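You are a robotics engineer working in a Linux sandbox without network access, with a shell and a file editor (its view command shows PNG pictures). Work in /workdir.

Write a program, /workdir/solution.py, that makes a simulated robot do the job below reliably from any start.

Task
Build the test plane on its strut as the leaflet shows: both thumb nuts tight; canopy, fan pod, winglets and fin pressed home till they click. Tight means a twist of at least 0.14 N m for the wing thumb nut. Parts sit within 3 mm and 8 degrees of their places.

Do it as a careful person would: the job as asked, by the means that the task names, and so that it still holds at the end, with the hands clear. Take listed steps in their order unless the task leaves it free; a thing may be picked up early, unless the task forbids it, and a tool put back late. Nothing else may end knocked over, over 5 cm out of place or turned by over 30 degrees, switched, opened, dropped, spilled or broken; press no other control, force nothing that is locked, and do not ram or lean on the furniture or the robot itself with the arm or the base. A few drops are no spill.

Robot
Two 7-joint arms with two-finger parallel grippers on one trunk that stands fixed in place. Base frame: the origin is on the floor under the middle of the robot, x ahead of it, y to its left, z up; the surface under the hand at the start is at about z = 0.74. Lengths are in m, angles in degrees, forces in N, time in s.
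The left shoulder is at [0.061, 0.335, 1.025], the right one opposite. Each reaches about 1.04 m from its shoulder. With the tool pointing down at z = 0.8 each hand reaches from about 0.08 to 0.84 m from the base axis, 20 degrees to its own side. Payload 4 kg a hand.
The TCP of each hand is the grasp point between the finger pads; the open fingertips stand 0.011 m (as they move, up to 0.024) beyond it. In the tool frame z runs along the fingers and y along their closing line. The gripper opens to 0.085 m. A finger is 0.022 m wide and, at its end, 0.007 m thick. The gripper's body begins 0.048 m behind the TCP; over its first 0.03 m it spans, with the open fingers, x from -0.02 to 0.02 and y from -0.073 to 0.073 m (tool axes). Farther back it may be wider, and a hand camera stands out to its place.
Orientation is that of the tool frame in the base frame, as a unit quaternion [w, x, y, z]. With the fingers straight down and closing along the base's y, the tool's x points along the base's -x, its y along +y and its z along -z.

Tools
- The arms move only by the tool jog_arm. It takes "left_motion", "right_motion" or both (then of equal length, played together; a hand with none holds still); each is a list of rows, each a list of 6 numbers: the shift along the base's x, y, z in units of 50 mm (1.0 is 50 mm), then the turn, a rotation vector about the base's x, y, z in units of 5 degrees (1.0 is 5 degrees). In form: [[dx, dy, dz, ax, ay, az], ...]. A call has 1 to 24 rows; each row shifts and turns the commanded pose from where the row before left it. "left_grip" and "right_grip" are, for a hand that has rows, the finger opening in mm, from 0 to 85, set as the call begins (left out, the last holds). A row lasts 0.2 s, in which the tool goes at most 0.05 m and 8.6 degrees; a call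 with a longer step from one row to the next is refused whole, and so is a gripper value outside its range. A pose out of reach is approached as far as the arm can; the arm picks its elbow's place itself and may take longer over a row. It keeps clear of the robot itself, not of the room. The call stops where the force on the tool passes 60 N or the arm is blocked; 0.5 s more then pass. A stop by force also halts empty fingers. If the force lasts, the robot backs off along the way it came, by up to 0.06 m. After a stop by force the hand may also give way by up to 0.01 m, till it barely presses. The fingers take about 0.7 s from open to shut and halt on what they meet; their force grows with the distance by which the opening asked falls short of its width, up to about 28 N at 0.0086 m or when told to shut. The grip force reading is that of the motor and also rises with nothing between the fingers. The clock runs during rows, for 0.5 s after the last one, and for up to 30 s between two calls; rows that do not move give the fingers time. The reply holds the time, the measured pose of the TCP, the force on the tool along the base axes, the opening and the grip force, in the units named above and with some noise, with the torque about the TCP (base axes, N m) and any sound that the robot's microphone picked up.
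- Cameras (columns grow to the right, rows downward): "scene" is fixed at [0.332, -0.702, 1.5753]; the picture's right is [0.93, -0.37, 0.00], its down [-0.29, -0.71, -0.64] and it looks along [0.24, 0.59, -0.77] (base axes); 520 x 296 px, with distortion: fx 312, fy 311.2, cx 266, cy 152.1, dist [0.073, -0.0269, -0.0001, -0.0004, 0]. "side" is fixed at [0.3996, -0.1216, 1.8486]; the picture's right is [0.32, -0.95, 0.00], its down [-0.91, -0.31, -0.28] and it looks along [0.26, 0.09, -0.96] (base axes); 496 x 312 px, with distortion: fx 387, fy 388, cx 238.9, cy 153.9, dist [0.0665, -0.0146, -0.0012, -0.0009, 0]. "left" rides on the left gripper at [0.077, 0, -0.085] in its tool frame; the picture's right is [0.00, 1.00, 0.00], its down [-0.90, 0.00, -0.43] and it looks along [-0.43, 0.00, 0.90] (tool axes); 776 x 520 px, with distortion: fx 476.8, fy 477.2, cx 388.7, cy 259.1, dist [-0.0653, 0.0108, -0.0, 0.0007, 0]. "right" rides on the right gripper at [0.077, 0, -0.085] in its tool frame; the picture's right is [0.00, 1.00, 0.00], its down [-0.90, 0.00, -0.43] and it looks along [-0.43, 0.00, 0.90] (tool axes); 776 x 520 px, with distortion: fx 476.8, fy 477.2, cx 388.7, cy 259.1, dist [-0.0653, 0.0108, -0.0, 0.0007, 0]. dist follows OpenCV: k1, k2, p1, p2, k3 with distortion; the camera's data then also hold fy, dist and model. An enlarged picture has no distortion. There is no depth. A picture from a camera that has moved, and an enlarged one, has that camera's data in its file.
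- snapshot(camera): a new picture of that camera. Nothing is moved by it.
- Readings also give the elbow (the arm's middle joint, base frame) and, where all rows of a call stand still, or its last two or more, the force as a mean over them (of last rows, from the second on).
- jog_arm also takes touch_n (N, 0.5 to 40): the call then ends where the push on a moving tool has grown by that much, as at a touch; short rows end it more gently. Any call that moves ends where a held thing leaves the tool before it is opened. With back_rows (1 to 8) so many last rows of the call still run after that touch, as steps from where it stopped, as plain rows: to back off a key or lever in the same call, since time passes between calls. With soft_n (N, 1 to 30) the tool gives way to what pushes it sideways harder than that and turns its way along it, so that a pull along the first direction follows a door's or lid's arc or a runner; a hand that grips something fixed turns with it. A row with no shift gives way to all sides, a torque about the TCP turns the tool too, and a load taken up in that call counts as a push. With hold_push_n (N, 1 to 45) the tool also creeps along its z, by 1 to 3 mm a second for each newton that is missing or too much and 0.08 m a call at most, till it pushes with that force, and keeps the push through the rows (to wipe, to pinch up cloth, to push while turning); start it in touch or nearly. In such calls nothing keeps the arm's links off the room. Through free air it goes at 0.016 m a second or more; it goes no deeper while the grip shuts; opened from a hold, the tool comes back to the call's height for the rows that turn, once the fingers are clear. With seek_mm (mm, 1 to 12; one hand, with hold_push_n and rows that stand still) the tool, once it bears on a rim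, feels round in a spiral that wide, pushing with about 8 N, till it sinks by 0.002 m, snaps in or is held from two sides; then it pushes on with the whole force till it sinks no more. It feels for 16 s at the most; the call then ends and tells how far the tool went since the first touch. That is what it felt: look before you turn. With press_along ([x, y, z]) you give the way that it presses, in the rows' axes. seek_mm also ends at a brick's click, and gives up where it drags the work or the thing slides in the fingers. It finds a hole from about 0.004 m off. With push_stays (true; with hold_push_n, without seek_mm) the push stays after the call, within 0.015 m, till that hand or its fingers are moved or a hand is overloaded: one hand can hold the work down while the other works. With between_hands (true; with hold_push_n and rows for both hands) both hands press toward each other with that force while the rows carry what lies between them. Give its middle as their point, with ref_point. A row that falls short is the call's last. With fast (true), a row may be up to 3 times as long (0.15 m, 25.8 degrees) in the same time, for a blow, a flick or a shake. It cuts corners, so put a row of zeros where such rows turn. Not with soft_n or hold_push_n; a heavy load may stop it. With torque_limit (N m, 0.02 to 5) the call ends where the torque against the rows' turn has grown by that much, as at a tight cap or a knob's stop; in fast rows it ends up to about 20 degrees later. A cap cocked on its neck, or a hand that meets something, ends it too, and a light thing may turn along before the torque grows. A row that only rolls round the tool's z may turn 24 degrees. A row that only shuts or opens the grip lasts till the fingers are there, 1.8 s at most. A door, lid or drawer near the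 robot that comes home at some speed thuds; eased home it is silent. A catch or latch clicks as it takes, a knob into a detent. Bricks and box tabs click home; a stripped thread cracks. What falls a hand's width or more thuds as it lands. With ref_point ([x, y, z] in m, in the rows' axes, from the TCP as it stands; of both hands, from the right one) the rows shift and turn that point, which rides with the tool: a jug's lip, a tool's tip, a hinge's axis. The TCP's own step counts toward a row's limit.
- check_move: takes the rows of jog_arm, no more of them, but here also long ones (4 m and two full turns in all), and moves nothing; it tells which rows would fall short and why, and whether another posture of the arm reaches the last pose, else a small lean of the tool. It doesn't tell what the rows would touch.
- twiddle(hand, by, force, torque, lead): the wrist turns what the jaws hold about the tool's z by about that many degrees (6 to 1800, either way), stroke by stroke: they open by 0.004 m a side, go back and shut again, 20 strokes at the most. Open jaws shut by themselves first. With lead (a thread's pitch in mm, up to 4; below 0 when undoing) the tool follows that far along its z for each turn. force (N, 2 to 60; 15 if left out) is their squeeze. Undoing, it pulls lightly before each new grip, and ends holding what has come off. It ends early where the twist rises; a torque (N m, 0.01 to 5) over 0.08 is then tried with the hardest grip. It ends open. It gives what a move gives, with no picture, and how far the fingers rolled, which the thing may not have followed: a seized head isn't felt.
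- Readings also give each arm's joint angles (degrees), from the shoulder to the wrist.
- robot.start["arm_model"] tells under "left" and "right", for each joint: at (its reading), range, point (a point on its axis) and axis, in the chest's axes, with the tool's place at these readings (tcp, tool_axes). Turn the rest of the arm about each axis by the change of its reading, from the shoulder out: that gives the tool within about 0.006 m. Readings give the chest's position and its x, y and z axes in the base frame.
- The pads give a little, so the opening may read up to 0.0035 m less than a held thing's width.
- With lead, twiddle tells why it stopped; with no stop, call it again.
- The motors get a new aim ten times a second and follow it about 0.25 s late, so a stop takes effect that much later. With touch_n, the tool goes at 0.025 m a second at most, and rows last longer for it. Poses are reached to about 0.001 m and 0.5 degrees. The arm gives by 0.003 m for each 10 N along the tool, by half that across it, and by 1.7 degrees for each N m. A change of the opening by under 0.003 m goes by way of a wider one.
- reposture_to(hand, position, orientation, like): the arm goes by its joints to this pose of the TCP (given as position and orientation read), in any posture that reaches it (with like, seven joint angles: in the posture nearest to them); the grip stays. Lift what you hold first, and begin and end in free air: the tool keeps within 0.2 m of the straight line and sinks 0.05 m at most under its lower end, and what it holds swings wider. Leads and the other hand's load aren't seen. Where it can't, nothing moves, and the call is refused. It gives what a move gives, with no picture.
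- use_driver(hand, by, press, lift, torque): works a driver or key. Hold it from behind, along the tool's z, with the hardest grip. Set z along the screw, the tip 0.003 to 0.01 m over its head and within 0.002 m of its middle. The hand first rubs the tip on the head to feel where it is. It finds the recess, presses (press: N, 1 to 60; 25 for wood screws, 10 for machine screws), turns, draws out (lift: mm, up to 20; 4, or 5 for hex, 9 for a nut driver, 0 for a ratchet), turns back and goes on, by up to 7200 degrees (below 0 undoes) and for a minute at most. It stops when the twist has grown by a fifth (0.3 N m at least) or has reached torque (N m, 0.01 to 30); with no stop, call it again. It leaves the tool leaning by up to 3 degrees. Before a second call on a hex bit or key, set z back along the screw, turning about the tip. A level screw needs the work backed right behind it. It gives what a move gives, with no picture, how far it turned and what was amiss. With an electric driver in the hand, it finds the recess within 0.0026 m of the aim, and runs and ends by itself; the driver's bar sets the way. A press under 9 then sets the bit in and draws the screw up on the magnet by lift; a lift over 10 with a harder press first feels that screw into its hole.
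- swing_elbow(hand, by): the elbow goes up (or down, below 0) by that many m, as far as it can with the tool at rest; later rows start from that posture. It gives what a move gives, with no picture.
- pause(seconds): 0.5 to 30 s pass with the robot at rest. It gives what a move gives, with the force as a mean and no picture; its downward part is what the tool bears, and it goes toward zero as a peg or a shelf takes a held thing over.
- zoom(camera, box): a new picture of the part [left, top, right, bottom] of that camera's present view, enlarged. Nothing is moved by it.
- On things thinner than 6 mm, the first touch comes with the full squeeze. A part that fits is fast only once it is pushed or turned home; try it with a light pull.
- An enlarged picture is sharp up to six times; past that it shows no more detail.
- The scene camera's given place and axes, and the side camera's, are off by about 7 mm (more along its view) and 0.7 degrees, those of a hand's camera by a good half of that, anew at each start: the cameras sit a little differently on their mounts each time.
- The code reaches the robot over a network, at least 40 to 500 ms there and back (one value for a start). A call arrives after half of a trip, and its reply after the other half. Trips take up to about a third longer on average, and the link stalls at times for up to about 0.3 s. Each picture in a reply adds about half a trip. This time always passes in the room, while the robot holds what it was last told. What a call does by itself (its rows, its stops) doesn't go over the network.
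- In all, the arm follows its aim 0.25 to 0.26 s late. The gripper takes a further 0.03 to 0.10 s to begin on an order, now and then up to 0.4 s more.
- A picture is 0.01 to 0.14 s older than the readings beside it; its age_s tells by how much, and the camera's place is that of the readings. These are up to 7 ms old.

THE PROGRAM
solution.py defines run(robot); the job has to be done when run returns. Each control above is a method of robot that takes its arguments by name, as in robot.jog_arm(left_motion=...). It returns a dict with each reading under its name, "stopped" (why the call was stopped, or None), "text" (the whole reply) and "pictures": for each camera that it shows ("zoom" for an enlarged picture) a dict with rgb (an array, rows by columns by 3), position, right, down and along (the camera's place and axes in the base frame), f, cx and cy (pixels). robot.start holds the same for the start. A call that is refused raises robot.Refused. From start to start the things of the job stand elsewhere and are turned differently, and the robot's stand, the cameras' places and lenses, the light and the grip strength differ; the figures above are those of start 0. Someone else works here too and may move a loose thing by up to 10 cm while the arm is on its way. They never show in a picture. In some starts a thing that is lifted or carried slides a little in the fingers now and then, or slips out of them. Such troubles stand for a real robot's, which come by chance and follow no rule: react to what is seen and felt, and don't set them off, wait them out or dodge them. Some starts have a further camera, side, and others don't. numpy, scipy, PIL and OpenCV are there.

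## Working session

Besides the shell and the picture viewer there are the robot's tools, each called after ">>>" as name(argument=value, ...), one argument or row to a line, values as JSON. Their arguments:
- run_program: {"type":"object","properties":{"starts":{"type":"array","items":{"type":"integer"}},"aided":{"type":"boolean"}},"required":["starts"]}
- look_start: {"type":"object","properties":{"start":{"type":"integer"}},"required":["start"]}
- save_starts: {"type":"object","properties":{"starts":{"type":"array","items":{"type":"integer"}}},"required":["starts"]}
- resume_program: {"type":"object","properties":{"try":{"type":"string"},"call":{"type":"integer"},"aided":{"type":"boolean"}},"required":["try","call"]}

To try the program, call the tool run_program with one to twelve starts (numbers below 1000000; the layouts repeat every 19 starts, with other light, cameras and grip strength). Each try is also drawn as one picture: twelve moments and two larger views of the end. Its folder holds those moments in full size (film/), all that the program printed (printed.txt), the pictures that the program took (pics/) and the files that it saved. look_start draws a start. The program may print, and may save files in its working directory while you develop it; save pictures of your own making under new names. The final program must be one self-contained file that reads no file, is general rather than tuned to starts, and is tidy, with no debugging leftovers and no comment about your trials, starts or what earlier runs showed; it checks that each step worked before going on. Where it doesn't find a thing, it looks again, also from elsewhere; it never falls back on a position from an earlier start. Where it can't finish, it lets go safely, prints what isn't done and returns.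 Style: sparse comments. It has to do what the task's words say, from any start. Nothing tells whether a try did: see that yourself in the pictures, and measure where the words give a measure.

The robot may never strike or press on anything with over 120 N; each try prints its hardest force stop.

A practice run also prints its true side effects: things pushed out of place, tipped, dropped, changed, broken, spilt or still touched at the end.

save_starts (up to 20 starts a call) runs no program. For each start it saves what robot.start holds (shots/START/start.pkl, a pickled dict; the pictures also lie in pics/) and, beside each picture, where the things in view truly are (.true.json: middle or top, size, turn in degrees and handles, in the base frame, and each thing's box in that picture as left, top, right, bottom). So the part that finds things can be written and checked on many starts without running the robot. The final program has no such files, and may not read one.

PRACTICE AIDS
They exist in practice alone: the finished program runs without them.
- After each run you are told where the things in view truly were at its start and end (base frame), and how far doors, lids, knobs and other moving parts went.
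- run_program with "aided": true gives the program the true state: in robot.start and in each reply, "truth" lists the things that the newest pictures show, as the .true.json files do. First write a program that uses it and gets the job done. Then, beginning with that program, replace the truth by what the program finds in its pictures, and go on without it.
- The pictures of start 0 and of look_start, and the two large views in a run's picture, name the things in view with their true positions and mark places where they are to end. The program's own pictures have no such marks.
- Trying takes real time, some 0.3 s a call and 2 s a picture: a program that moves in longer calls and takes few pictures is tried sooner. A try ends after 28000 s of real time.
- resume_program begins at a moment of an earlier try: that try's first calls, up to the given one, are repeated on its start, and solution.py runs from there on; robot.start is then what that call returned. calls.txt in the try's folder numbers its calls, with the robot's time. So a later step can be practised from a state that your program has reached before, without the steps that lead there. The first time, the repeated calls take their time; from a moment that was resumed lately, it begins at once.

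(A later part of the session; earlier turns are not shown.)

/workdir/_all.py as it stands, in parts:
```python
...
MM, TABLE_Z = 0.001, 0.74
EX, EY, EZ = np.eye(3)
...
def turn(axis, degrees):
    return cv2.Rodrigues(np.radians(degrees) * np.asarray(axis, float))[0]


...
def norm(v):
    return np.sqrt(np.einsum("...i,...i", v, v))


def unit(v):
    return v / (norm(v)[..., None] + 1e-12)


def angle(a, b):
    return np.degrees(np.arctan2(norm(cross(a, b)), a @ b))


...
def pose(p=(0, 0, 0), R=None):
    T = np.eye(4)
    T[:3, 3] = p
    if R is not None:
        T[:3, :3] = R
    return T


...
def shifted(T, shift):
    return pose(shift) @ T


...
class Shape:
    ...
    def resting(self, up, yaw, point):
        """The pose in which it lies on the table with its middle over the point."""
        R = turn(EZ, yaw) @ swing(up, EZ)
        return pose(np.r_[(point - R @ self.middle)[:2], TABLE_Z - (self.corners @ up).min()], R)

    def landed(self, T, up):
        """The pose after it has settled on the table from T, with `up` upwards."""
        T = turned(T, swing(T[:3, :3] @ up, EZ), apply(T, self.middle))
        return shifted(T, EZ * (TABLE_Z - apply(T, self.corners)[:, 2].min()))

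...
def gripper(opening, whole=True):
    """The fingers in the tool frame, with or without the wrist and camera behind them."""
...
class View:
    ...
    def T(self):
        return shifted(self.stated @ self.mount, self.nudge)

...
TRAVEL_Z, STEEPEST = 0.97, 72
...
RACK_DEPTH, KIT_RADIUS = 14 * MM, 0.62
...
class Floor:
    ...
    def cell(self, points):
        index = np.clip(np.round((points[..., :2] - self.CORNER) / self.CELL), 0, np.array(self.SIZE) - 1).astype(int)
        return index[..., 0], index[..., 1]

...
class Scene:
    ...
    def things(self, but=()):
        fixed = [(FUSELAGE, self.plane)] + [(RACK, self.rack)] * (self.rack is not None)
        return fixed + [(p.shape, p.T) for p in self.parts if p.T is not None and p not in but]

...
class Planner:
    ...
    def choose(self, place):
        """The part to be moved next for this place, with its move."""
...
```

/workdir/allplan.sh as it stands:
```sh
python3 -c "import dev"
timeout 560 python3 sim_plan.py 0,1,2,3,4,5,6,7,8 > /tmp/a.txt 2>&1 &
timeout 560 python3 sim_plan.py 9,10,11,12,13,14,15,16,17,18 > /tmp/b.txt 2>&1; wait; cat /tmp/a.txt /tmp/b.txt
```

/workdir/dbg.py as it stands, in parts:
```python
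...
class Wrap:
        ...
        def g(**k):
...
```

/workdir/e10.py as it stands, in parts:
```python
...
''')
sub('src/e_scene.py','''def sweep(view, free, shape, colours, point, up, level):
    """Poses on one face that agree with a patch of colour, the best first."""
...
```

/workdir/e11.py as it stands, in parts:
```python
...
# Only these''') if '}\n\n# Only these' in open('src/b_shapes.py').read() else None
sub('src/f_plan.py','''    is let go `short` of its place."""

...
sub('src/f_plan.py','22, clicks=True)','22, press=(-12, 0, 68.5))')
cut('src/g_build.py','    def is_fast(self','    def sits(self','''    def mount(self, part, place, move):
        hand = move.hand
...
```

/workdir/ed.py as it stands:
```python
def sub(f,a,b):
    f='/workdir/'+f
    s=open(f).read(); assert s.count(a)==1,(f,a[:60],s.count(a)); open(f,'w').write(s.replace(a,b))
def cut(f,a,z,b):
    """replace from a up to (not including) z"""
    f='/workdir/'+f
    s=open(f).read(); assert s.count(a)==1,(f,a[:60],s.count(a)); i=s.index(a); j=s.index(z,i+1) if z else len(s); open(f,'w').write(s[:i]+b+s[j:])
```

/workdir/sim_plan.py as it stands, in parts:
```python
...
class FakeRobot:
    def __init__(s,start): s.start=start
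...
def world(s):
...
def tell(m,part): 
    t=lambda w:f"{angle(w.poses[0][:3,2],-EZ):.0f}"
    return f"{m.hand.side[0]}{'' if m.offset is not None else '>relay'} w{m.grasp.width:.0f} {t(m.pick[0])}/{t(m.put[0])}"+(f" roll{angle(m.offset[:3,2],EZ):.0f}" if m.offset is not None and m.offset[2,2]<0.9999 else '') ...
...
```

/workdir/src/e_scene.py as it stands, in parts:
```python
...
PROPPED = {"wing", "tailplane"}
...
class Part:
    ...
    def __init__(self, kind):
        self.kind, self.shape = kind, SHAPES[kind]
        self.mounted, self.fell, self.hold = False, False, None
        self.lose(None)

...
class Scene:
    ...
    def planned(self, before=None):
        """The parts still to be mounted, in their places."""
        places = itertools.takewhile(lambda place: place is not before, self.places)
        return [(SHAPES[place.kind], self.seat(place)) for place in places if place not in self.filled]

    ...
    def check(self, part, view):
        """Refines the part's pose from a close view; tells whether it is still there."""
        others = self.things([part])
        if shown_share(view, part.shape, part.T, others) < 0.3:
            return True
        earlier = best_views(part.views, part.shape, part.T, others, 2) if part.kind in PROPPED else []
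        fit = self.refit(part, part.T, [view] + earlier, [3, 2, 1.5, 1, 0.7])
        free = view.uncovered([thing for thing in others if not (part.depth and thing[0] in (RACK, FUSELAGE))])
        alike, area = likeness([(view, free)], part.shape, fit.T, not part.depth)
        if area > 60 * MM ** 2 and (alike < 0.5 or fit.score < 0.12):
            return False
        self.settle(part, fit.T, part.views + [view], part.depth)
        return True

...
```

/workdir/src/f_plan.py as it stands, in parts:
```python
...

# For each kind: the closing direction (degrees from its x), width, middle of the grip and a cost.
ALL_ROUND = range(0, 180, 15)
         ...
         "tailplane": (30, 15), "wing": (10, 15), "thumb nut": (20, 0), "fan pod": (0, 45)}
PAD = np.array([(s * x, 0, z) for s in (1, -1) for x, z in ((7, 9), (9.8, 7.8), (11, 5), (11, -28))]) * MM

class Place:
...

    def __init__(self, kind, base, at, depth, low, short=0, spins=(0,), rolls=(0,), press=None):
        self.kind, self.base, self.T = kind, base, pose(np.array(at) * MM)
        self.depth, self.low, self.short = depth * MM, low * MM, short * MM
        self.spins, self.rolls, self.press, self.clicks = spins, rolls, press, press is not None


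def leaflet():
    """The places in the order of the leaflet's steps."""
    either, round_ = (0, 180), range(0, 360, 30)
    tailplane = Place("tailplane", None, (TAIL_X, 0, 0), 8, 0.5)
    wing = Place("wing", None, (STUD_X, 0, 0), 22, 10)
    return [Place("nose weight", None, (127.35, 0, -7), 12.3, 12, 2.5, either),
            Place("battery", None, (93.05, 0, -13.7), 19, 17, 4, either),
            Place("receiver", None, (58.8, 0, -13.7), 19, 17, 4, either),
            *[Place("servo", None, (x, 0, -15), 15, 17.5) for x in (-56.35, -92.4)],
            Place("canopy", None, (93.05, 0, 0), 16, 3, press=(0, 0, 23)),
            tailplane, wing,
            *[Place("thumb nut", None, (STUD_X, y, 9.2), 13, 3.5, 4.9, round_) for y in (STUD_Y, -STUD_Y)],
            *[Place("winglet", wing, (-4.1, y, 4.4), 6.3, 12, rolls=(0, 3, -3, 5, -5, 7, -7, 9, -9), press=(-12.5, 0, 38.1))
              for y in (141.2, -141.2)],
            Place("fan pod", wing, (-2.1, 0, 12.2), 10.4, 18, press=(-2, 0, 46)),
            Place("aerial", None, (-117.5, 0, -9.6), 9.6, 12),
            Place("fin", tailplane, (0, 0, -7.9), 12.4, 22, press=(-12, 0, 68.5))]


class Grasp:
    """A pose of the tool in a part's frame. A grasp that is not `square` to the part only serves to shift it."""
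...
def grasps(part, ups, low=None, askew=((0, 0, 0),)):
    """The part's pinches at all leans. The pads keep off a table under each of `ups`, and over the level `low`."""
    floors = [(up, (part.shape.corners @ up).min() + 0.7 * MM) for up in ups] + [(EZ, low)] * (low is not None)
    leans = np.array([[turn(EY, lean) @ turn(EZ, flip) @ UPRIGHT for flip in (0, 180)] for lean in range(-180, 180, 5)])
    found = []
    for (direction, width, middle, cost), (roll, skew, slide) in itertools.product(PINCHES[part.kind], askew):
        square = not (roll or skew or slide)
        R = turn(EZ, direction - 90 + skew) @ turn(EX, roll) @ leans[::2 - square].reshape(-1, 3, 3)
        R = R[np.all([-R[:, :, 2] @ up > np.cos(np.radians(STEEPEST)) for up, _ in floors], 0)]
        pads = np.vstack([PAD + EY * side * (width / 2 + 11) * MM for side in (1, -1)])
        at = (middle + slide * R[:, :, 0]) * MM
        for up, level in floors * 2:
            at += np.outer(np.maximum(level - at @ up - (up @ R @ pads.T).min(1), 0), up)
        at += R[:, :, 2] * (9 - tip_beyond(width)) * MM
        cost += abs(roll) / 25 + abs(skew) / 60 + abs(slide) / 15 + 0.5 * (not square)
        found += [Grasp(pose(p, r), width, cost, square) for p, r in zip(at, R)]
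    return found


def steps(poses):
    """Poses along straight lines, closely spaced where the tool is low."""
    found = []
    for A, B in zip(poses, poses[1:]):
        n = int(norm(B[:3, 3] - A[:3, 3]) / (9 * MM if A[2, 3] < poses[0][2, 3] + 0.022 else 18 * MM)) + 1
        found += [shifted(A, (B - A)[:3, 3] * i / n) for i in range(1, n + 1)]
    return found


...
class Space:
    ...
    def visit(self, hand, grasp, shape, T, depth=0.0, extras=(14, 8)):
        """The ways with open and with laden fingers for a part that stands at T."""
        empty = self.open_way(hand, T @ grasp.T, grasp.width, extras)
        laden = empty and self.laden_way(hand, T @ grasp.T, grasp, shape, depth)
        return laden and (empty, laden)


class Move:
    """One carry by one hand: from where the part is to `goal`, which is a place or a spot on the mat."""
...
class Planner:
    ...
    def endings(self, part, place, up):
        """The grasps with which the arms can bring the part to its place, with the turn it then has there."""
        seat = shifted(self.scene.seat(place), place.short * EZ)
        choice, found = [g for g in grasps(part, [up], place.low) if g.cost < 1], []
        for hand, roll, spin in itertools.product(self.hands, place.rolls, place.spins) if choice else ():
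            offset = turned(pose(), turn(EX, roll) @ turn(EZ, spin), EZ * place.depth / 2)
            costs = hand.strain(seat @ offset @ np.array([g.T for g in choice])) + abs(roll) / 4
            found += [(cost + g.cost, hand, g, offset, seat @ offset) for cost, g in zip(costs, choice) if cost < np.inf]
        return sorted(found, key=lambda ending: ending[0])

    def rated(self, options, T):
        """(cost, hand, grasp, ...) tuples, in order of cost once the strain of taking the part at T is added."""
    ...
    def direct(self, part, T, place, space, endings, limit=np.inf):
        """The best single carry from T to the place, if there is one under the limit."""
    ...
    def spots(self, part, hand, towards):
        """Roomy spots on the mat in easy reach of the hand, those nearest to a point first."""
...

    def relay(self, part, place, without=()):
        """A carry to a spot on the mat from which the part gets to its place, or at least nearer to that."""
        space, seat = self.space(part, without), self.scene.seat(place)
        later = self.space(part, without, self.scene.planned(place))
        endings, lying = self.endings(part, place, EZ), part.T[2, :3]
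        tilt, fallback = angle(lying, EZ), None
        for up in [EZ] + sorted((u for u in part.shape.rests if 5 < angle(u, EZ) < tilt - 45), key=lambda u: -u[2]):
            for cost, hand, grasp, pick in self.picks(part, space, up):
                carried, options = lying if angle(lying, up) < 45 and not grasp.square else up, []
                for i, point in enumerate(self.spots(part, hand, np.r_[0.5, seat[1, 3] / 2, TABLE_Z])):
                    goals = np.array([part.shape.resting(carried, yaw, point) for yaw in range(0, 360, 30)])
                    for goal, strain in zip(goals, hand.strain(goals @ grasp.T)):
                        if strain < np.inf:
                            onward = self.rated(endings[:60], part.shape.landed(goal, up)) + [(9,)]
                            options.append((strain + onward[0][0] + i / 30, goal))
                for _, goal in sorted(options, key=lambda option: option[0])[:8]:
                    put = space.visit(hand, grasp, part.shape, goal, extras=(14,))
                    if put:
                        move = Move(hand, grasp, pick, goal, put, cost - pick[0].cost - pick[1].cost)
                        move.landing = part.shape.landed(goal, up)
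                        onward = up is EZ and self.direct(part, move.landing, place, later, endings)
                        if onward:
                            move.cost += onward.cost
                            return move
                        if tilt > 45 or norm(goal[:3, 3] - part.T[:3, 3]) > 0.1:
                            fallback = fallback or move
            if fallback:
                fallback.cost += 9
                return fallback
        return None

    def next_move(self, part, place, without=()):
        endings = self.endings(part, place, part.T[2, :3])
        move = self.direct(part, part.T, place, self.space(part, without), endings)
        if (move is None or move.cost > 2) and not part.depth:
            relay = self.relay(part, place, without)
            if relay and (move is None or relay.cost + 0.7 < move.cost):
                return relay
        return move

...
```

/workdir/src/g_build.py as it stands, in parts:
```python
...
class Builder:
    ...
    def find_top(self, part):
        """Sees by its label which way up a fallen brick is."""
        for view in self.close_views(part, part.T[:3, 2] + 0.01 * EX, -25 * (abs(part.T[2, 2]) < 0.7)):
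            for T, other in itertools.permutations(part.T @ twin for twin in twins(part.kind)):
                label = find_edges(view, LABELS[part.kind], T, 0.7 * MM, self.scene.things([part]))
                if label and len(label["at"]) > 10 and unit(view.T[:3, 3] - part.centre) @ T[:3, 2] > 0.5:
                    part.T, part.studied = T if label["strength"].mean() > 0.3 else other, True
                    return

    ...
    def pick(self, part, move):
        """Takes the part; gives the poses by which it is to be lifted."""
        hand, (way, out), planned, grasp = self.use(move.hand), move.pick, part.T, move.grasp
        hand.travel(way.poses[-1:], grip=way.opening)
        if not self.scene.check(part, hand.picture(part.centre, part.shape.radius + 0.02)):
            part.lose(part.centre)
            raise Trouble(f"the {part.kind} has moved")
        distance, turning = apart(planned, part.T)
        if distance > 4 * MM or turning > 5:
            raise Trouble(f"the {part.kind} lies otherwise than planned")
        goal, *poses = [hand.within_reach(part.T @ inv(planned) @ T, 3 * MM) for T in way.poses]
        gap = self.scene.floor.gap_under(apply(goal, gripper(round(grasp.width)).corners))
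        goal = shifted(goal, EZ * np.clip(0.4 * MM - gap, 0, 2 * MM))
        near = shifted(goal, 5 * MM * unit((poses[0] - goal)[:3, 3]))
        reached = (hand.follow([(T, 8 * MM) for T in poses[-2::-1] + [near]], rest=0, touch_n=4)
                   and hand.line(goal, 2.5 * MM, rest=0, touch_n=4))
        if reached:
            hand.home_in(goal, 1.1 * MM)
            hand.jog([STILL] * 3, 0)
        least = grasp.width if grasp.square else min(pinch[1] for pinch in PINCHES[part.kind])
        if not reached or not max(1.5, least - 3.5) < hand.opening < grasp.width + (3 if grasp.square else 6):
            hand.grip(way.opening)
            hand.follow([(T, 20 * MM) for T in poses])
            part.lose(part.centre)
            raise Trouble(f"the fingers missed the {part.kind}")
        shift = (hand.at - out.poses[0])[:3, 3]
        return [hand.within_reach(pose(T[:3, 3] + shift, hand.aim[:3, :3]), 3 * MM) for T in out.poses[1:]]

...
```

```bash
cd /workdir && cat > e12.py <<'EOF'
from ed import *
sub('src/g_build.py','label["strength"].mean() > 0.3','label["strength"].mean() > 0.4')
cut('src/f_plan.py','# For each kind: the closing','PAD = np','''# The closing direction (degrees from the part's x) and its roll, the width, the middle of the grip, and a cost.
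Pinch = collections.namedtuple("Pinch", "direction width middle cost roll", defaults=(0, 0))
ALL_ROUND = range(0, 180, 15)
PINCHES = {
    "nose weight": [Pinch(90, 22, (0, 0, 13)), Pinch(0, 14, (0, 0, 13), 0.1)],
    "battery": [Pinch(90, 23, (0, 0, 17)), Pinch(0, 44, (0, 0, 17), 0.2)],
    "receiver": [Pinch(90, 24, (0, 0, 17)), Pinch(0, 14, (0, 0, 17), 0.1)],
    "servo": [Pinch(90, 11.8, (2, 0, 14)), Pinch(0, 32, (0, 0, 18), 1)] + [Pinch(a, 11.8, (5.5, 0, 32), 1.2) for a in (0, 90)],
    "canopy": [Pinch(90, 38, (x, 0, 11), abs(x) / 30) for x in (0, -25, 25)] + [Pinch(90, 23, (0, 0, 11.5), 1, 90)],
    "tailplane": [Pinch(0, 40.4, (0, y, 9), abs(y) / 24) for y in (0, 14, -14, 24, -24)],
    "wing": [Pinch(90, 18, (-2, 0, 20)), Pinch(0, 40.5, (-2.2, 0, 20), 0.4)],
    "thumb nut": [Pinch(a, 19.7, (0, 0, 12)) for a in ALL_ROUND],
    "winglet": [Pinch(90, 4, (-5, 0, 24)), Pinch(0, 22, (-10.4, 0, 27), 0.7, 23)],
    "fan pod": [Pinch(90, 30, (-2, 0, 31)), Pinch(0, 41.1, (0.5, 0, 31), 0.3)],
    "aerial": [Pinch(a, 9.8, (0, 0, 21)) for a in ALL_ROUND],
    "fin": [Pinch(90, 4, (-6, 0, 38)), Pinch(0, 29, (-8.7, 0, 45), 0.7, 14.5)],
}
# By how many degrees the closing line may be rolled and turned off a pinch when a part is only shifted.
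ASKEW = {"nose weight": (10, 45), "battery": (20, 45), "receiver": (10, 45), "servo": (10, 45), "canopy": (30, 15),
         "tailplane": (30, 15), "wing": (10, 15), "thumb nut": (20, 0), "fan pod": (0, 45)}
# What may point up while a fallen part is set down on its way to standing upright.
SIDES = [EX, -EX, EY, -EY]
HALFWAY = {"nose weight": SIDES, "battery": SIDES, "receiver": SIDES, "servo": [EY, -EY],
           "thumb nut": [turn(EZ, a) @ EX for a in range(0, 360, 30)],
           "canopy": [turn(axis, a) @ EZ for axis, tip in ((EX, 45), (EY, 65)) for a in (tip, -tip)]}
''')
cut('src/f_plan.py','''    for (direction, width, middle, cost), (roll''','''        at += R[:, :, 2]''','''    for (direction, width, middle, cost, own_roll), (roll, skew, slide) in itertools.product(PINCHES[part.kind], askew):
        square = not (roll or skew or slide)
        R = turn(EZ, direction - 90 + skew) @ turn(EX, own_roll + roll) @ leans[::2 - square].reshape(-1, 3, 3)
        R = R[np.all([-R[:, :, 2] @ up > np.cos(np.radians(STEEPEST)) for up, _ in floors], 0)]
        pads = np.vstack([PAD + EY * side * (width / 2 + 11) * MM for side in (1, -1)])
        at = (middle + slide * R[:, :, 0]) * MM
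        for up, level in floors * 2:
            way = up - R[:, :, 1] * (R[:, :, 1] @ up)[:, None]
            at += way * (np.maximum(level - at @ up - (up @ R @ pads.T).min(1), 0) / (way @ up))[:, None]
''')
sub('src/g_build.py','min(pinch[1] for pinch in','min(pinch.width for pinch in')
sub('src/f_plan.py','''6.3, 12, rolls=(0, 3, -3, 5, -5, 7, -7, 9, -9), press=(-12.5, 0, 38.1))
              for y in (141.2, -141.2)],''','''6.3, 7.5, press=(-12.5, 0, 38.1)) for y in (141.2, -141.2)],''')
sub('src/f_plan.py','spins=(0,), rolls=(0,), press=None','spins=(0,), press=None')
sub('src/f_plan.py','self.spins, self.rolls, self.press, self.clicks = spins, rolls, press,','self.spins, self.press, self.clicks = spins, press,')
sub('src/f_plan.py','9.6, 12),','9.6, 12, 0, round_),')
cut('src/f_plan.py','''        for hand, roll, spin in''','''            found += [(cost + g.cost''','''        for hand, spin in itertools.product(self.hands, place.spins) if choice else ():
            offset = pose(R=turn(EZ, spin))
            costs = hand.strain(seat @ offset @ np.array([g.T for g in choice]))
''')
cut('src/f_plan.py','    def relay(self','    def next_move(','''    def relay(self, part, place, without=()):
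        """A carry to a spot on the mat from which the part gets to its place, or at least nearer to that."""
        space, seat = self.space(part, without), self.scene.seat(place)
        later = self.space(part, without, self.scene.planned(place))
        lying, fallback = part.T[2, :3], None
        tilt = angle(lying, EZ)
        ups = [EZ] * (part.kind in ASKEW) + [up for up in HALFWAY.get(part.kind, ()) if angle(up, EZ) < tilt - 30]
        for up in ups + [lying] * int(tilt > 45):
            picks = self.picks(part, space, up)
            endings = picks and self.endings(part, place, up)
            for cost, hand, grasp, pick in picks:
                carried, options = lying if angle(lying, up) < 45 and not grasp.square else up, []
                for i, point in enumerate(self.spots(part, hand, np.r_[0.5, seat[1, 3] / 2, TABLE_Z])):
                    goals = np.array([part.shape.resting(carried, yaw, point) for yaw in range(0, 360, 30)])
                    for goal, strain in zip(goals, hand.strain(goals @ grasp.T)):
                        if strain < np.inf:
                            onward = self.rated(endings[:60], part.shape.landed(goal, up)) + [(9,)]
                            options.append((strain + onward[0][0] + i / 30, goal))
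                for _, goal in sorted(options, key=lambda option: option[0])[:8]:
                    put = space.visit(hand, grasp, part.shape, goal, extras=(14,))
                    if put:
                        move = Move(hand, grasp, pick, goal, put, cost - pick[0].cost - pick[1].cost)
                        move.landing = part.shape.landed(goal, up)
                        onward = self.direct(part, move.landing, place, later, endings)
                        if onward:
                            move.cost += onward.cost
                            return move
                        if tilt > 45 or norm(goal[:3, 3] - part.T[:3, 3]) > 0.1:
                            fallback = fallback or move
            if fallback:
                fallback.cost += 9
                return fallback
        return None

''')
sub('src/e_scene.py','''        if area > 60 * MM ** 2 and (alike < 0.5 or fit.score < 0.12):
            return False
''','''        if area > 60 * MM ** 2 and (alike < 0.5 or fit.score < (0.35 if part.kind in PROPPED else 0.55) * 0.8 ** part.doubts):
            part.doubts += 1
            return False
''')
sub('src/e_scene.py','self.mounted, self.fell, self.hold = False, False, None','self.mounted, self.fell, self.hold, self.doubts = False, False, None, 0')
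EOF
python3 e12.py; time bash allplan.sh
```

```text
0 11s servo r>relay w12 30/30 c1.2 | fan pod r>relay w50 0/0 c1.3 skew | tailplane r w40 15/15 c1.6 | winglet r w22 27/27 c1.8
1 10s receiver r>relay w23 0/0 c1.5 skew | tailplane l w40 20/20 c1.7 | fan pod r>relay w30 0/0 c0.0 | thumb nut r>relay w20 15/15 c0.5 | winglet r w22 27/27 c1.8
2 7s canopy l>relay w38 14/14 c1.9 skew | thumb nut l>relay w20 15/15 c0.5
3 7s thumb nut l>relay w20 0/0 c0.0 | winglet r w22 24/24 c1.7
4 8s receiver r w24 35/35 c1.9 | servo r>relay w32 10/10 c1.5 | tailplane l>relay w40 0/0 c0.6 | thumb nut r>relay w20 0/0 c0.0 | fan pod r>relay w30 0/0 c0.1 | winglet r w22 24/24 c1.6
5 5s nose weight r>relay w22 10/10 c1.0* | battery r>relay w44 10/10 c0.8 | receiver r>relay w14 5/5 c0.6 | winglet r w22 30/30 c2.0
6 4s tailplane l>relay w40 0/0 c0.6 | winglet r w22 27/27 c1.8
7 13s servo r>relay w12 40/40 c1.9* | tailplane l>relay w40 10/10 c0.3 | thumb nut r>relay w20 0/0 c0.0 | winglet r w22 25/25 c1.8
8 4s nose weight r>relay w24 30/30 c2.3 skew | tailplane l>relay w40 23/0 c1.6 | winglet l w4 30/30 c1.7
9 5s nose weight r>relay w22 0/0 c0.2
10 15s winglet l w4 30/30 c1.7
11 7s fan pod r>relay w30 10/10 c0.3 | winglet l w4 30/30 c1.7
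12 3s battery r w23 30/30 c1.5 | winglet r w22 30/30 c2.0
13 9s thumb nut r>relay w20 0/0 c0.0 | winglet r w22 24/24 c1.6
14 7s battery r>relay w44 15/15 c2.2* | receiver r>relay w14 0/0 c0.4 | winglet r w22 24/24 c1.7
15 7s servo r>relay w32 15/15 c1.7 | thumb nut r>relay w20 0/0 c0.4 | winglet r w22 27/27 c1.8 | fan pod r>relay w41 15/15 c0.8
16 12s servo r>relay w11 14/14 c4.3 skew | fan pod r>relay w35 10/10 c1.3 skew | winglet r w22 27/27 c1.8
17 3s winglet r w22 27/27 c1.8
18 7s thumb nut l>relay w20 0/0 c0.0 | winglet l w4 30/30 c1.7
real	1m15.319s
user	2m19.886s
sys	0m3.816s
```

```bash
cd /workdir && cat > sim_rec.py <<'EOF'
from sim_plan import *
def U(*v): return unit(np.array(v,float))
CASES={'nose weight':[U(1,0,0)],'battery':[U(0,1,0),U(1,0,0),U(0,0,-1)],'receiver':[U(1,0,0),U(0,1,0),U(0,0,-1)],'servo':[U(0,1,0),U(1,0,.3),U(-.5,0,-1)],
'canopy':[U(0,1,0),U(0,0,-1)],'thumb nut':[U(1,0,0),U(0,0,-1)],'winglet':[U(0,1,0),U(0,-1,0)],'fan pod':[U(0,.9,.42),U(1,0,0),U(0,0,-1)],'aerial':[U(1,0,-.06)],'fin':[U(0,1,0),U(0,-1,0)]}
def settle_up(kind,up):
    if kind=='canopy' and 0.2<up[2]<0.99: return EZ
    return up
def trial(kind,up,rng):
    s=rng.integers(19); sc,hands=world(s); pl=Planner(sc,hands)
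    places=[p for p in sc.places if p.kind==kind]; place=places[rng.integers(len(places))]
    for q in sc.places:
        p=[p for p in sc.parts if p.kind==q.kind and not p.mounted][0]
        if q is place: break
        p.T=sc.seat(q); p.mounted=True; sc.filled[q]=p
    for o in sc.parts:
        if o.kind==kind and o is not p and not o.mounted: o.T=None
    room=sc.floor.room(sc.things([p]))
    while True:
        u=rng.random(); pt=p.centre*u+sc.seat(place)[:3,3]*(1-u)+rng.normal(0,0.06,3)
        if room[sc.floor.cell(pt)]>p.shape.radius*0.8: break
    p.T=p.shape.resting(up,rng.random()*360,pt); p.depth=0; out=[]
    for k in range(6):
        c=pl.choose(place)
        if not c: return 'FAIL',f'{s} {np.round(pt[:2],2)} '+'|'.join(out)
        q,m=c; out.append((q.kind+' ')*(q is not p)+tell(m,q)); 
        if m.offset is not None and m.place is place: return k+1,'|'.join(out)
        q.T=q.shape.landed(m.landing,settle_up(q.kind,m.landing[2,:3])) if m.offset is None else m.landing; q.depth=0 if m.offset is None else RACK_DEPTH
    return 'LOOP',f'{s} {np.round(pt[:2],2)} '+'|'.join(out)
if __name__=='__main__':
  Move.place=property(lambda m:PL[0]) if not hasattr(Move,'place') and 'place' not in Move.__init__.__code__.co_varnames else None
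  PL=[None]; _ch=Planner.choose
  def ch(s,place): PL[0]=place; return _ch(s,place)
  Planner.choose=ch
  if Move.place is None: del Move.place
  n=int(sys.argv[2]); verbose=len(sys.argv)>3
  for kind in sys.argv[1].split(','):
    for up in CASES[kind]:
        rng=np.random.default_rng(1); t0=time.time(); r=[trial(kind,up,rng) for _ in range(n)]
        print(kind,np.round(up,1),[a for a,_ in r],f'{(time.time()-t0)/n:.0f}s',flush=True)
        for a,b in r:
            if verbose or isinstance(a,str): print('    ',a,b)
EOF
(timeout 550 python3 sim_rec.py "nose weight,battery,receiver,servo,canopy" 6 > /tmp/a.txt 2>&1 &  timeout 550 python3 sim_rec.py "thumb nut,winglet,fan pod,aerial,fin" 6 > /tmp/b.txt 2>&1; wait); cat /tmp/a.txt /tmp/b.txt
```

```text
nose weight [1. 0. 0.] [2, 2, 1, 1, 2, 'FAIL'] 2s
     FAIL 10 [ 0.68 -0.07] 
battery [0. 1. 0.] [2, 3, 3, 3, 3, 3] 2s
battery [1. 0. 0.] [1, 1, 1, 1, 2, 1] 1s
battery [ 0.  0. -1.] [2, 2, 2, 2, 2, 2] 2s
receiver [1. 0. 0.] [2, 2, 1, 2, 2, 2] 2s
receiver [0. 1. 0.] [2, 3, 2, 'LOOP', 'LOOP', 'LOOP'] 9s
     LOOP 10 [ 0.69 -0.17] r>relay w14 0/0 c9.1|r>relay w14 0/0 c9.1|r>relay w14 0/0 c9.1|r>relay w14 0/0 c9.1|r>relay w14 0/0 c9.1|r>relay w14 0/0 c9.1
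     LOOP 14 [ 0.58 -0.17] r>relay w14 15/15 c9.7|l>relay w14 0/0 c9.1|l>relay w14 0/0 c9.1|l>relay w14 0/0 c9.1|l>relay w14 0/0 c9.1|l>relay w14 0/0 c9.1
     LOOP 14 [ 0.58 -0.1 ] l>relay w18 33/33 c11.1|l>relay w14 0/0 c9.1|l>relay w14 0/0 c9.1|l>relay w14 0/0 c9.1|l>relay w14 0/0 c9.1|l>relay w14 0/0 c9.1
receiver [ 0.  0. -1.] [3, 2, 2, 6, 2, 'LOOP'] 5s
     LOOP 14 [ 0.58 -0.1 ] r>relay w23 10/10 c10.4|l>relay w24 0/0 c9.0|l>relay w24 0/0 c9.0|l>relay w24 0/0 c9.0|l>relay w24 0/0 c9.0|l>relay w24 0/0 c9.0
servo [0. 1. 0.] ['LOOP', 2, 3, 3, 'LOOP', 2] 3s
     LOOP 8 [ 0.66 -0.48] r>relay w32 0/0 c10.0|r>relay w32 0/0 c10.0|r>relay w32 0/0 c10.0|r>relay w32 0/0 c10.0|r>relay w32 0/0 c10.0|r>relay w32 0/0 c10.0
     LOOP 8 [ 0.6  -0.37] r>relay w32 0/0 c10.0|r>relay w32 0/0 c10.0|r>relay w32 0/0 c10.0|r>relay w32 0/0 c10.0|r>relay w32 0/0 c10.0|r>relay w32 0/0 c10.0
servo [1.  0.  0.3] [2, 2, 1, 1, 2, 1] 1s
servo [-0.4  0.  -0.9] ['LOOP', 'LOOP', 6, 3, 4, 4] 4s
     LOOP 8 [ 0.66 -0.48] r>relay w25 45/45 c12.7|r>relay w32 0/0 c10.1|r>relay w32 0/0 c10.0|r>relay w32 0/0 c10.0|r>relay w32 0/0 c10.0|r>relay w32 0/0 c10.0
     LOOP 5 [ 0.49 -0.42] r>relay w32 39/60 c11.8|l>relay w32 0/0 c10.0|l>relay w32 0/0 c10.0|l>relay w32 0/0 c10.0|l>relay w32 0/0 c10.0|l>relay w32 0/0 c10.0
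canopy [0. 1. 0.] ['LOOP', 'LOOP', 'LOOP', 'LOOP', 'LOOP', 'LOOP'] 12s
     LOOP 8 [0.52 0.18] l>relay w23 0/0 c10.0|l>relay w23 0/0 c10.0|l>relay w23 0/0 c10.0|l>relay w23 0/0 c10.0|l>relay w23 0/0 c10.0|l>relay w23 0/0 c10.0
     LOOP 9 [0.55 0.03] l>relay w23 5/5 c10.2|l>relay w23 0/0 c10.1|l>relay w23 0/0 c10.1|l>relay w23 0/0 c10.1|l>relay w23 0/0 c10.1|l>relay w23 0/0 c10.1
     LOOP 2 [0.65 0.66] l>relay w23 0/0 c10.0|l>relay w23 0/0 c10.0|l>relay w23 0/0 c10.0|l>relay w23 0/0 c10.0|l>relay w23 0/0 c10.0|l>relay w23 0/0 c10.0
     LOOP 8 [0.56 0.19] l>relay w23 0/0 c10.4*|l>relay w23 0/0 c10.0|l>relay w23 0/0 c10.0|l>relay w23 0/0 c10.0|l>relay w23 0/0 c10.0|l>relay w23 0/0 c10.0
     LOOP 6 [ 0.53 -0.18] r>relay w23 0/0 c10.0|r>relay w23 0/0 c10.0|r>relay w23 0/0 c10.0|r>relay w23 0/0 c10.0|r>relay w23 0/0 c10.0|r>relay w23 0/0 c10.0
     LOOP 1 [0.54 0.13] l>relay w23 0/0 c10.0|l>relay w23 0/0 c10.0|l>relay w23 0/0 c10.0|l>relay w23 0/0 c10.0|l>relay w23 0/0 c10.0|l>relay w23 0/0 c10.0
canopy [ 0.  0. -1.] [2, 2, 2, 3, 2, 2] 1s
thumb nut [1. 0. 0.] [2, 2, 2, 2, 2, 2] 2s
thumb nut [ 0.  0. -1.] ['LOOP', 'LOOP', 'LOOP', 'FAIL', 'LOOP', 'LOOP'] 32s
     LOOP 8 [0.56 0.1 ] l>relay w20 25/25 c9.8|l>relay w20 0/0 c9.1|r>relay w20 0/0 c9.0|r>relay w20 0/0 c9.0|r>relay w20 0/0 c9.0|r>relay w20 0/0 c9.0
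     LOOP 16 [ 0.56 -0.11] r>relay w20 0/0 c9.0|l>relay w20 0/0 c9.1|l>relay w20 0/0 c9.0|l>relay w20 0/0 c9.0|l>relay w20 0/0 c9.0|l>relay w20 0/0 c9.0
     LOOP 18 [0.7  0.11] l>relay w20 20/20 c9.8|r>relay w20 0/0 c9.0|r>relay w20 0/0 c9.0|r>relay w20 0/0 c9.0|r>relay w20 0/0 c9.0|r>relay w20 0/0 c9.0
     FAIL 5 [0.73 0.13] 
     LOOP 8 [ 0.68 -0.01] r>relay w19 31/31 c11.5|r>relay w20 0/0 c9.0|r>relay w20 0/0 c9.0|r>relay w20 0/0 c9.0|r>relay w20 0/0 c9.0|r>relay w20 0/0 c9.0
     LOOP 5 [0.58 0.04] l>relay w20 0/0 c9.0|l>relay w20 0/0 c9.0|l>relay w20 0/0 c9.0|l>relay w20 0/0 c9.0|l>relay w20 0/0 c9.0|l>relay w20 0/0 c9.0
winglet [0. 1. 0.] [2, 2, 'LOOP', 2, 'LOOP', 'LOOP'] 3s
     LOOP 15 [ 0.55 -0.14] r>relay w22 0/0 c9.7|r>relay w22 0/0 c9.7|r>relay w22 0/0 c9.7|r>relay w22 0/0 c9.7|r>relay w22 0/0 c9.7|r>relay w22 0/0 c9.7
     LOOP 13 [ 0.72 -0.24] r>relay w22 15/15 c10.4|l>relay w22 0/0 c9.7|l>relay w22 0/0 c9.7|l>relay w22 0/0 c9.7|l>relay w22 0/0 c9.7|l>relay w22 0/0 c9.7
     LOOP 16 [ 0.55 -0.1 ] r>relay w22 0/0 c9.7|r>relay w22 0/0 c9.7|r>relay w22 0/0 c9.7|r>relay w22 0/0 c9.7|r>relay w22 0/0 c9.7|r>relay w22 0/0 c9.7
winglet [ 0. -1.  0.] ['LOOP', 'FAIL', 'LOOP', 2, 'LOOP', 'LOOP'] 4s
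     LOOP 8 [ 0.7 -0.3] r>relay w22 0/0 c9.7|r>relay w22 0/0 c9.7|r>relay w22 0/0 c9.7|r>relay w22 0/0 c9.7|r>relay w22 0/0 c9.7|r>relay w22 0/0 c9.7
     FAIL 5 [ 0.8  -0.01] 
     LOOP 15 [ 0.55 -0.14] r>relay w22 0/0 c9.7|l>relay w22 0/0 c9.7|l>relay w22 0/0 c9.7|l>relay w22 0/0 c9.7|l>relay w22 0/0 c9.7|l>relay w22 0/0 c9.7
     LOOP 13 [ 0.72 -0.24] r>relay w22 10/10 c10.5*|l>relay w22 0/0 c9.7|l>relay w22 0/0 c9.7|l>relay w22 0/0 c9.7|l>relay w22 0/0 c9.7|l>relay w22 0/0 c9.7
     LOOP 16 [ 0.55 -0.1 ] r>relay w22 0/0 c9.7|l>relay w22 0/0 c9.7|l>relay w22 0/0 c9.7|l>relay w22 0/0 c9.7|l>relay w22 0/0 c9.7|l>relay w22 0/0 c9.7
fan pod [0.  0.9 0.4] [1, 2, 1, 1, 2, 1] 0s
fan pod [1. 0. 0.] [2, 2, 2, 2, 1, 'FAIL'] 1s
     FAIL 11 [ 0.58 -0.04] 
fan pod [ 0.  0. -1.] ['LOOP', 'LOOP', 'LOOP', 'LOOP', 'LOOP', 'LOOP'] 4s
     LOOP 8 [ 0.43 -0.2 ] r>relay w30 0/0 c9.0|r>relay w30 0/0 c9.0|r>relay w30 0/0 c9.0|r>relay w30 0/0 c9.0|r>relay w30 0/0 c9.0|r>relay w30 0/0 c9.0
     LOOP 9 [0.57 0.25] l>relay w41 0/0 c9.3|l>relay w30 0/0 c9.0|l>relay w30 0/0 c9.0|l>relay w30 0/0 c9.0|l>relay w30 0/0 c9.0|l>relay w30 0/0 c9.0
     LOOP 15 [ 0.71 -0.43] r>relay w30 0/0 c9.0|r>relay w30 0/0 c9.0|r>relay w30 0/0 c9.0|r>relay w30 0/0 c9.0|r>relay w30 0/0 c9.0|r>relay w30 0/0 c9.0
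     LOOP 10 [ 0.49 -0.01] r>relay w45 10/10 c10.3|r>relay w30 0/0 c9.0|r>relay w30 0/0 c9.0|r>relay w30 0/0 c9.0|r>relay w30 0/0 c9.0|r>relay w30 0/0 c9.0
     LOOP 4 [ 0.52 -0.03] r>relay w30 0/0 c9.0|l>relay w30 0/0 c9.0|l>relay w30 0/0 c9.0|l>relay w30 0/0 c9.0|l>relay w30 0/0 c9.0|l>relay w30 0/0 c9.0
     LOOP 11 [ 0.58 -0.04] l>relay w41 35/35 c10.8|r>relay w30 0/0 c9.0|r>relay w30 0/0 c9.0|r>relay w30 0/0 c9.0|r>relay w30 0/0 c9.0|r>relay w30 0/0 c9.0
aerial [ 1.   0.  -0.1] [2, 2, 2, 2, 2, 'FAIL'] 2s
     FAIL 0 [ 0.73 -0.12] 
fin [0. 1. 0.] ['LOOP', 1, 'LOOP', 2, 'FAIL', 'LOOP'] 4s
     LOOP 8 [ 0.61 -0.31] r>relay w29 0/0 c9.7|r>relay w29 0/0 c9.7|r>relay w29 0/0 c9.7|r>relay w29 0/0 c9.7|r>relay w29 0/0 c9.7|r>relay w29 0/0 c9.7
     LOOP 17 [ 0.64 -0.35] r>relay w29 0/0 c9.7|r>relay w29 0/0 c9.7|r>relay w29 0/0 c9.7|r>relay w29 0/0 c9.7|r>relay w29 0/0 c9.7|r>relay w29 0/0 c9.7
     FAIL 0 [ 0.61 -0.11] 
     LOOP 13 [ 0.6  -0.45] r>relay w29 0/0 c9.7|r>relay w29 0/0 c9.7|r>relay w29 0/0 c9.7|r>relay w29 0/0 c9.7|r>relay w29 0/0 c9.7|r>relay w29 0/0 c9.7
fin [ 0. -1.  0.] ['LOOP', 'LOOP', 'LOOP', 'LOOP', 'FAIL', 'LOOP'] 7s
     LOOP 8 [ 0.61 -0.31] r>relay w29 0/0 c9.7|r>relay w29 0/0 c9.7|r>relay w29 0/0 c9.7|r>relay w29 0/0 c9.7|r>relay w29 0/0 c9.7|r>relay w29 0/0 c9.7
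     LOOP 9 [ 0.67 -0.25] r>relay w29 0/0 c9.7|l>relay w29 0/0 c9.7|l>relay w29 0/0 c9.7|l>relay w29 0/0 c9.7|l>relay w29 0/0 c9.7|l>relay w29 0/0 c9.7
     LOOP 17 [ 0.64 -0.35] r>relay w29 0/0 c9.7|r>relay w29 0/0 c9.7|r>relay w29 0/0 c9.7|r>relay w29 0/0 c9.7|r>relay w29 0/0 c9.7|r>relay w29 0/0 c9.7
     LOOP 5 [ 0.73 -0.25] r>relay w29 0/0 c9.7|r>relay w29 0/0 c9.7|r>relay w29 0/0 c9.7|r>relay w29 0/0 c9.7|r>relay w29 0/0 c9.7|r>relay w29 0/0 c9.7
     FAIL 0 [ 0.61 -0.11] 
     LOOP 13 [ 0.6  -0.45] r>relay w29 0/0 c9.7|l>relay w29 0/0 c9.7|l>relay w29 0/0 c9.7|l>relay w29 0/0 c9.7|l>relay w29 0/0 c9.7|l>relay w29 0/0 c9.7
```

```bash
cd /workdir && cat > e13.py <<'EOF'
from ed import *
sub('src/f_plan.py','''        found += [Grasp(pose(p, r), width, cost, square) for p, r in zip(at, R)]
''','''        body = gripper(round(width + 8)).corners.T
        clear = np.all([at @ up + (up @ R @ body).min(1) > level - 0.7 * MM for up, level in floors[:len(ups)]], 0)
        found += [Grasp(pose(p, r), width, cost, square) for p, r in zip(at[clear], R[clear])]
''')
cut('src/f_plan.py','    def relay(self','    def next_move(','''    def placings(self, part, hand, grasp, carried, up, spots, onward):
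        """Poses at the spots to set the part down in, those first from which the onward grasps are easiest."""
        options = []
        for i, point in enumerate(spots):
            goals = np.array([part.shape.resting(carried, yaw, point) for yaw in range(0, 360, 30)])
            for goal, strain in zip(goals, hand.strain(goals @ grasp.T)):
                if strain < np.inf:
                    options.append((strain + (self.rated(onward, part.shape.landed(goal, up)) + [(9,)])[0][0] + i / 30, goal))
        return [goal for _, goal in sorted(options, key=lambda option: option[0])[:8]]

    def relay(self, part, place, without=()):
        """A carry to a spot on the mat from which the part gets to its place, or at least nearer to that."""
        space, later = self.space(part, without), self.space(part, without, self.scene.planned(place))
        shape, lying, fallback = part.shape, part.T[2, :3], None
        spots = {hand: list(self.spots(part, hand, np.r_[0.5, self.scene.seat(place)[1, 3] / 2, TABLE_Z])) for hand in self.hands}
        for up in stands(part.kind, lying) + [lying] * int(angle(lying, EZ) > 45):
            picks = self.picks(part, space, up)
            endings = picks and self.endings(part, place, up)
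            turns = [(3 + g.cost, hand, g) for higher in stands(part.kind, up) if picks and up is not EZ
                     for g in grasps(part, [up, higher]) for hand in self.hands]
            for onward, (cost, hand, grasp, pick) in itertools.product(filter(None, (endings[:60], turns)), picks):
                carried = lying if angle(lying, up) < 45 and not grasp.square else up
                for goal in self.placings(part, hand, grasp, carried, up, spots[hand], onward):
                    put = space.visit(hand, grasp, shape, goal, extras=(14,))
                    if not put:
                        continue
                    move = Move(hand, grasp, pick, goal, put, cost - pick[0].cost - pick[1].cost)
                    move.landing = shape.landed(goal, up)
                    if onward is turns:
                        costs = (c for c, h, g in self.rated(turns, move.landing)[:4] if later.visit(h, g, shape, move.landing))
                    else:
                        costs = (m.cost for m in [self.direct(part, move.landing, place, later, endings)] if m)
                    for more in costs:
                        move.cost += more
                        return move
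                    if angle(lying, up) > 45 or norm(goal[:3, 3] - part.T[:3, 3]) > 0.1:
                        fallback = fallback or move
        if fallback:
            fallback.cost += 9
        return fallback

''')
sub('src/f_plan.py','''def steps(poses):''','''def stands(kind, lying):
    """What may point up when a part is next set down."""
    return [EZ] * (kind in ASKEW) + [up for up in HALFWAY.get(kind, ()) if angle(up, EZ) < angle(lying, EZ) - 30]


def steps(poses):''')
EOF
python3 e13.py; python3 -c "import dev"
(timeout 550 python3 sim_rec.py "nose weight,battery,receiver,servo,canopy" 6 > /tmp/a.txt 2>&1 &  timeout 550 python3 sim_rec.py "thumb nut,winglet,fan pod,aerial,fin" 6 > /tmp/b.txt 2>&1; wait); cat /tmp/a.txt /tmp/b.txt | cut -c1-130
```

```text
nose weight [1. 0. 0.] [2, 2, 1, 1, 2, 'FAIL'] 2s
     FAIL 10 [ 0.68 -0.07] 
battery [0. 1. 0.] [2, 4, 3, 3, 3, 2] 3s
battery [1. 0. 0.] [1, 1, 1, 1, 2, 1] 1s
battery [ 0.  0. -1.] [2, 2, 2, 2, 2, 2] 2s
receiver [1. 0. 0.] [2, 2, 1, 2, 2, 2] 2s
receiver [0. 1. 0.] [2, 2, 2, 3, 2, 3] 2s
receiver [ 0.  0. -1.] [2, 2, 2, 3, 2, 2] 2s
servo [0. 1. 0.] [2, 2, 3, 3, 2, 2] 1s
servo [1.  0.  0.3] [2, 2, 1, 1, 2, 1] 1s
servo [-0.4  0.  -0.9] [3, 4, 5, 3, 3, 3] 1s
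canopy [0. 1. 0.] ['LOOP', 'LOOP', 'LOOP', 'LOOP', 'LOOP', 'LOOP'] 11s
     LOOP 8 [0.52 0.18] l>relay w23 0/0 c5.0|l>relay w23 0/0 c5.0|l>relay w23 0/0 c5.0|l>relay w23 0/0 c5.0|l>relay w23 0/0 c5.0|l
     LOOP 9 [0.55 0.03] l>relay w23 5/5 c5.2|l>relay w23 0/0 c5.0|l>relay w23 0/0 c5.0|l>relay w23 0/0 c5.0|l>relay w23 0/0 c5.0|l
     LOOP 2 [0.65 0.66] l>relay w23 0/0 c5.0|l>relay w23 0/0 c5.0|l>relay w23 0/0 c5.0|l>relay w23 0/0 c5.0|l>relay w23 0/0 c5.0|l
     LOOP 8 [0.56 0.19] l>relay w23 0/0 c5.4*|l>relay w23 0/0 c5.0|l>relay w23 0/0 c5.0|l>relay w23 0/0 c5.0|l>relay w23 0/0 c5.0|
     LOOP 6 [ 0.53 -0.18] r>relay w23 0/0 c5.0|r>relay w23 0/0 c5.0|r>relay w23 0/0 c5.0|r>relay w23 0/0 c5.0|r>relay w23 0/0 c5.0
     LOOP 1 [0.54 0.13] l>relay w23 0/0 c5.0|l>relay w23 0/0 c5.0|l>relay w23 0/0 c5.0|l>relay w23 0/0 c5.0|l>relay w23 0/0 c5.0|l
canopy [ 0.  0. -1.] [2, 2, 2, 3, 2, 2] 1s
thumb nut [1. 0. 0.] [2, 2, 2, 2, 2, 2] 3s
thumb nut [ 0.  0. -1.] [2, 2, 2, 'FAIL', 2, 2] 2s
     FAIL 5 [0.73 0.13] 
winglet [0. 1. 0.] [2, 2, 'LOOP', 2, 'FAIL', 'LOOP'] 2s
     LOOP 15 [ 0.55 -0.14] r>relay w22 0/0 c9.7|r>relay w22 0/0 c9.7|r>relay w22 0/0 c9.7|r>relay w22 0/0 c9.7|r>relay w22 0/0 c9.
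     FAIL 13 [ 0.72 -0.24] 
     LOOP 16 [ 0.55 -0.1 ] r>relay w22 0/0 c9.7|r>relay w22 0/0 c9.7|r>relay w22 0/0 c9.7|r>relay w22 0/0 c9.7|r>relay w22 0/0 c9.
winglet [ 0. -1.  0.] ['FAIL', 'FAIL', 'LOOP', 2, 'LOOP', 'LOOP'] 3s
     FAIL 8 [ 0.7 -0.3] 
     FAIL 5 [ 0.8  -0.01] 
     LOOP 15 [ 0.55 -0.14] r>relay w22 0/0 c9.7|l>relay w22 0/0 c9.7|l>relay w22 0/0 c9.7|l>relay w22 0/0 c9.7|l>relay w22 0/0 c9.
     LOOP 13 [ 0.72 -0.24] r>relay w22 10/10 c10.5*|l>relay w22 0/0 c9.7|l>relay w22 0/0 c9.7|l>relay w22 0/0 c9.7|l>relay w22 0/0
     LOOP 16 [ 0.55 -0.1 ] r>relay w22 0/0 c9.7|l>relay w22 0/0 c9.7|l>relay w22 0/0 c9.7|l>relay w22 0/0 c9.7|l>relay w22 0/0 c9.
fan pod [0.  0.9 0.4] [1, 2, 1, 1, 2, 1] 0s
fan pod [1. 0. 0.] [2, 2, 2, 2, 1, 'FAIL'] 1s
     FAIL 11 [ 0.58 -0.04] 
fan pod [ 0.  0. -1.] ['FAIL', 'FAIL', 'FAIL', 'FAIL', 'FAIL', 'FAIL'] 1s
     FAIL 8 [ 0.43 -0.2 ] 
     FAIL 9 [0.57 0.25] 
     FAIL 15 [ 0.71 -0.43] 
     FAIL 10 [ 0.49 -0.01] 
     FAIL 4 [ 0.52 -0.03] 
     FAIL 11 [ 0.58 -0.04] 
aerial [ 1.   0.  -0.1] [2, 2, 2, 2, 2, 'FAIL'] 1s
     FAIL 0 [ 0.73 -0.12] 
fin [0. 1. 0.] [2, 1, 2, 2, 'FAIL', 'FAIL'] 1s
     FAIL 0 [ 0.61 -0.11] 
     FAIL 13 [ 0.6  -0.45] 
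fin [ 0. -1.  0.] ['FAIL', 'FAIL', 'FAIL', 'FAIL', 'FAIL', 'FAIL'] 0s
     FAIL 8 [ 0.61 -0.31] 
     FAIL 9 [ 0.67 -0.25] 
     FAIL 17 [ 0.64 -0.35] 
     FAIL 5 [ 0.73 -0.25] 
     FAIL 0 [ 0.61 -0.11] 
     FAIL 13 [ 0.6  -0.45] 
```

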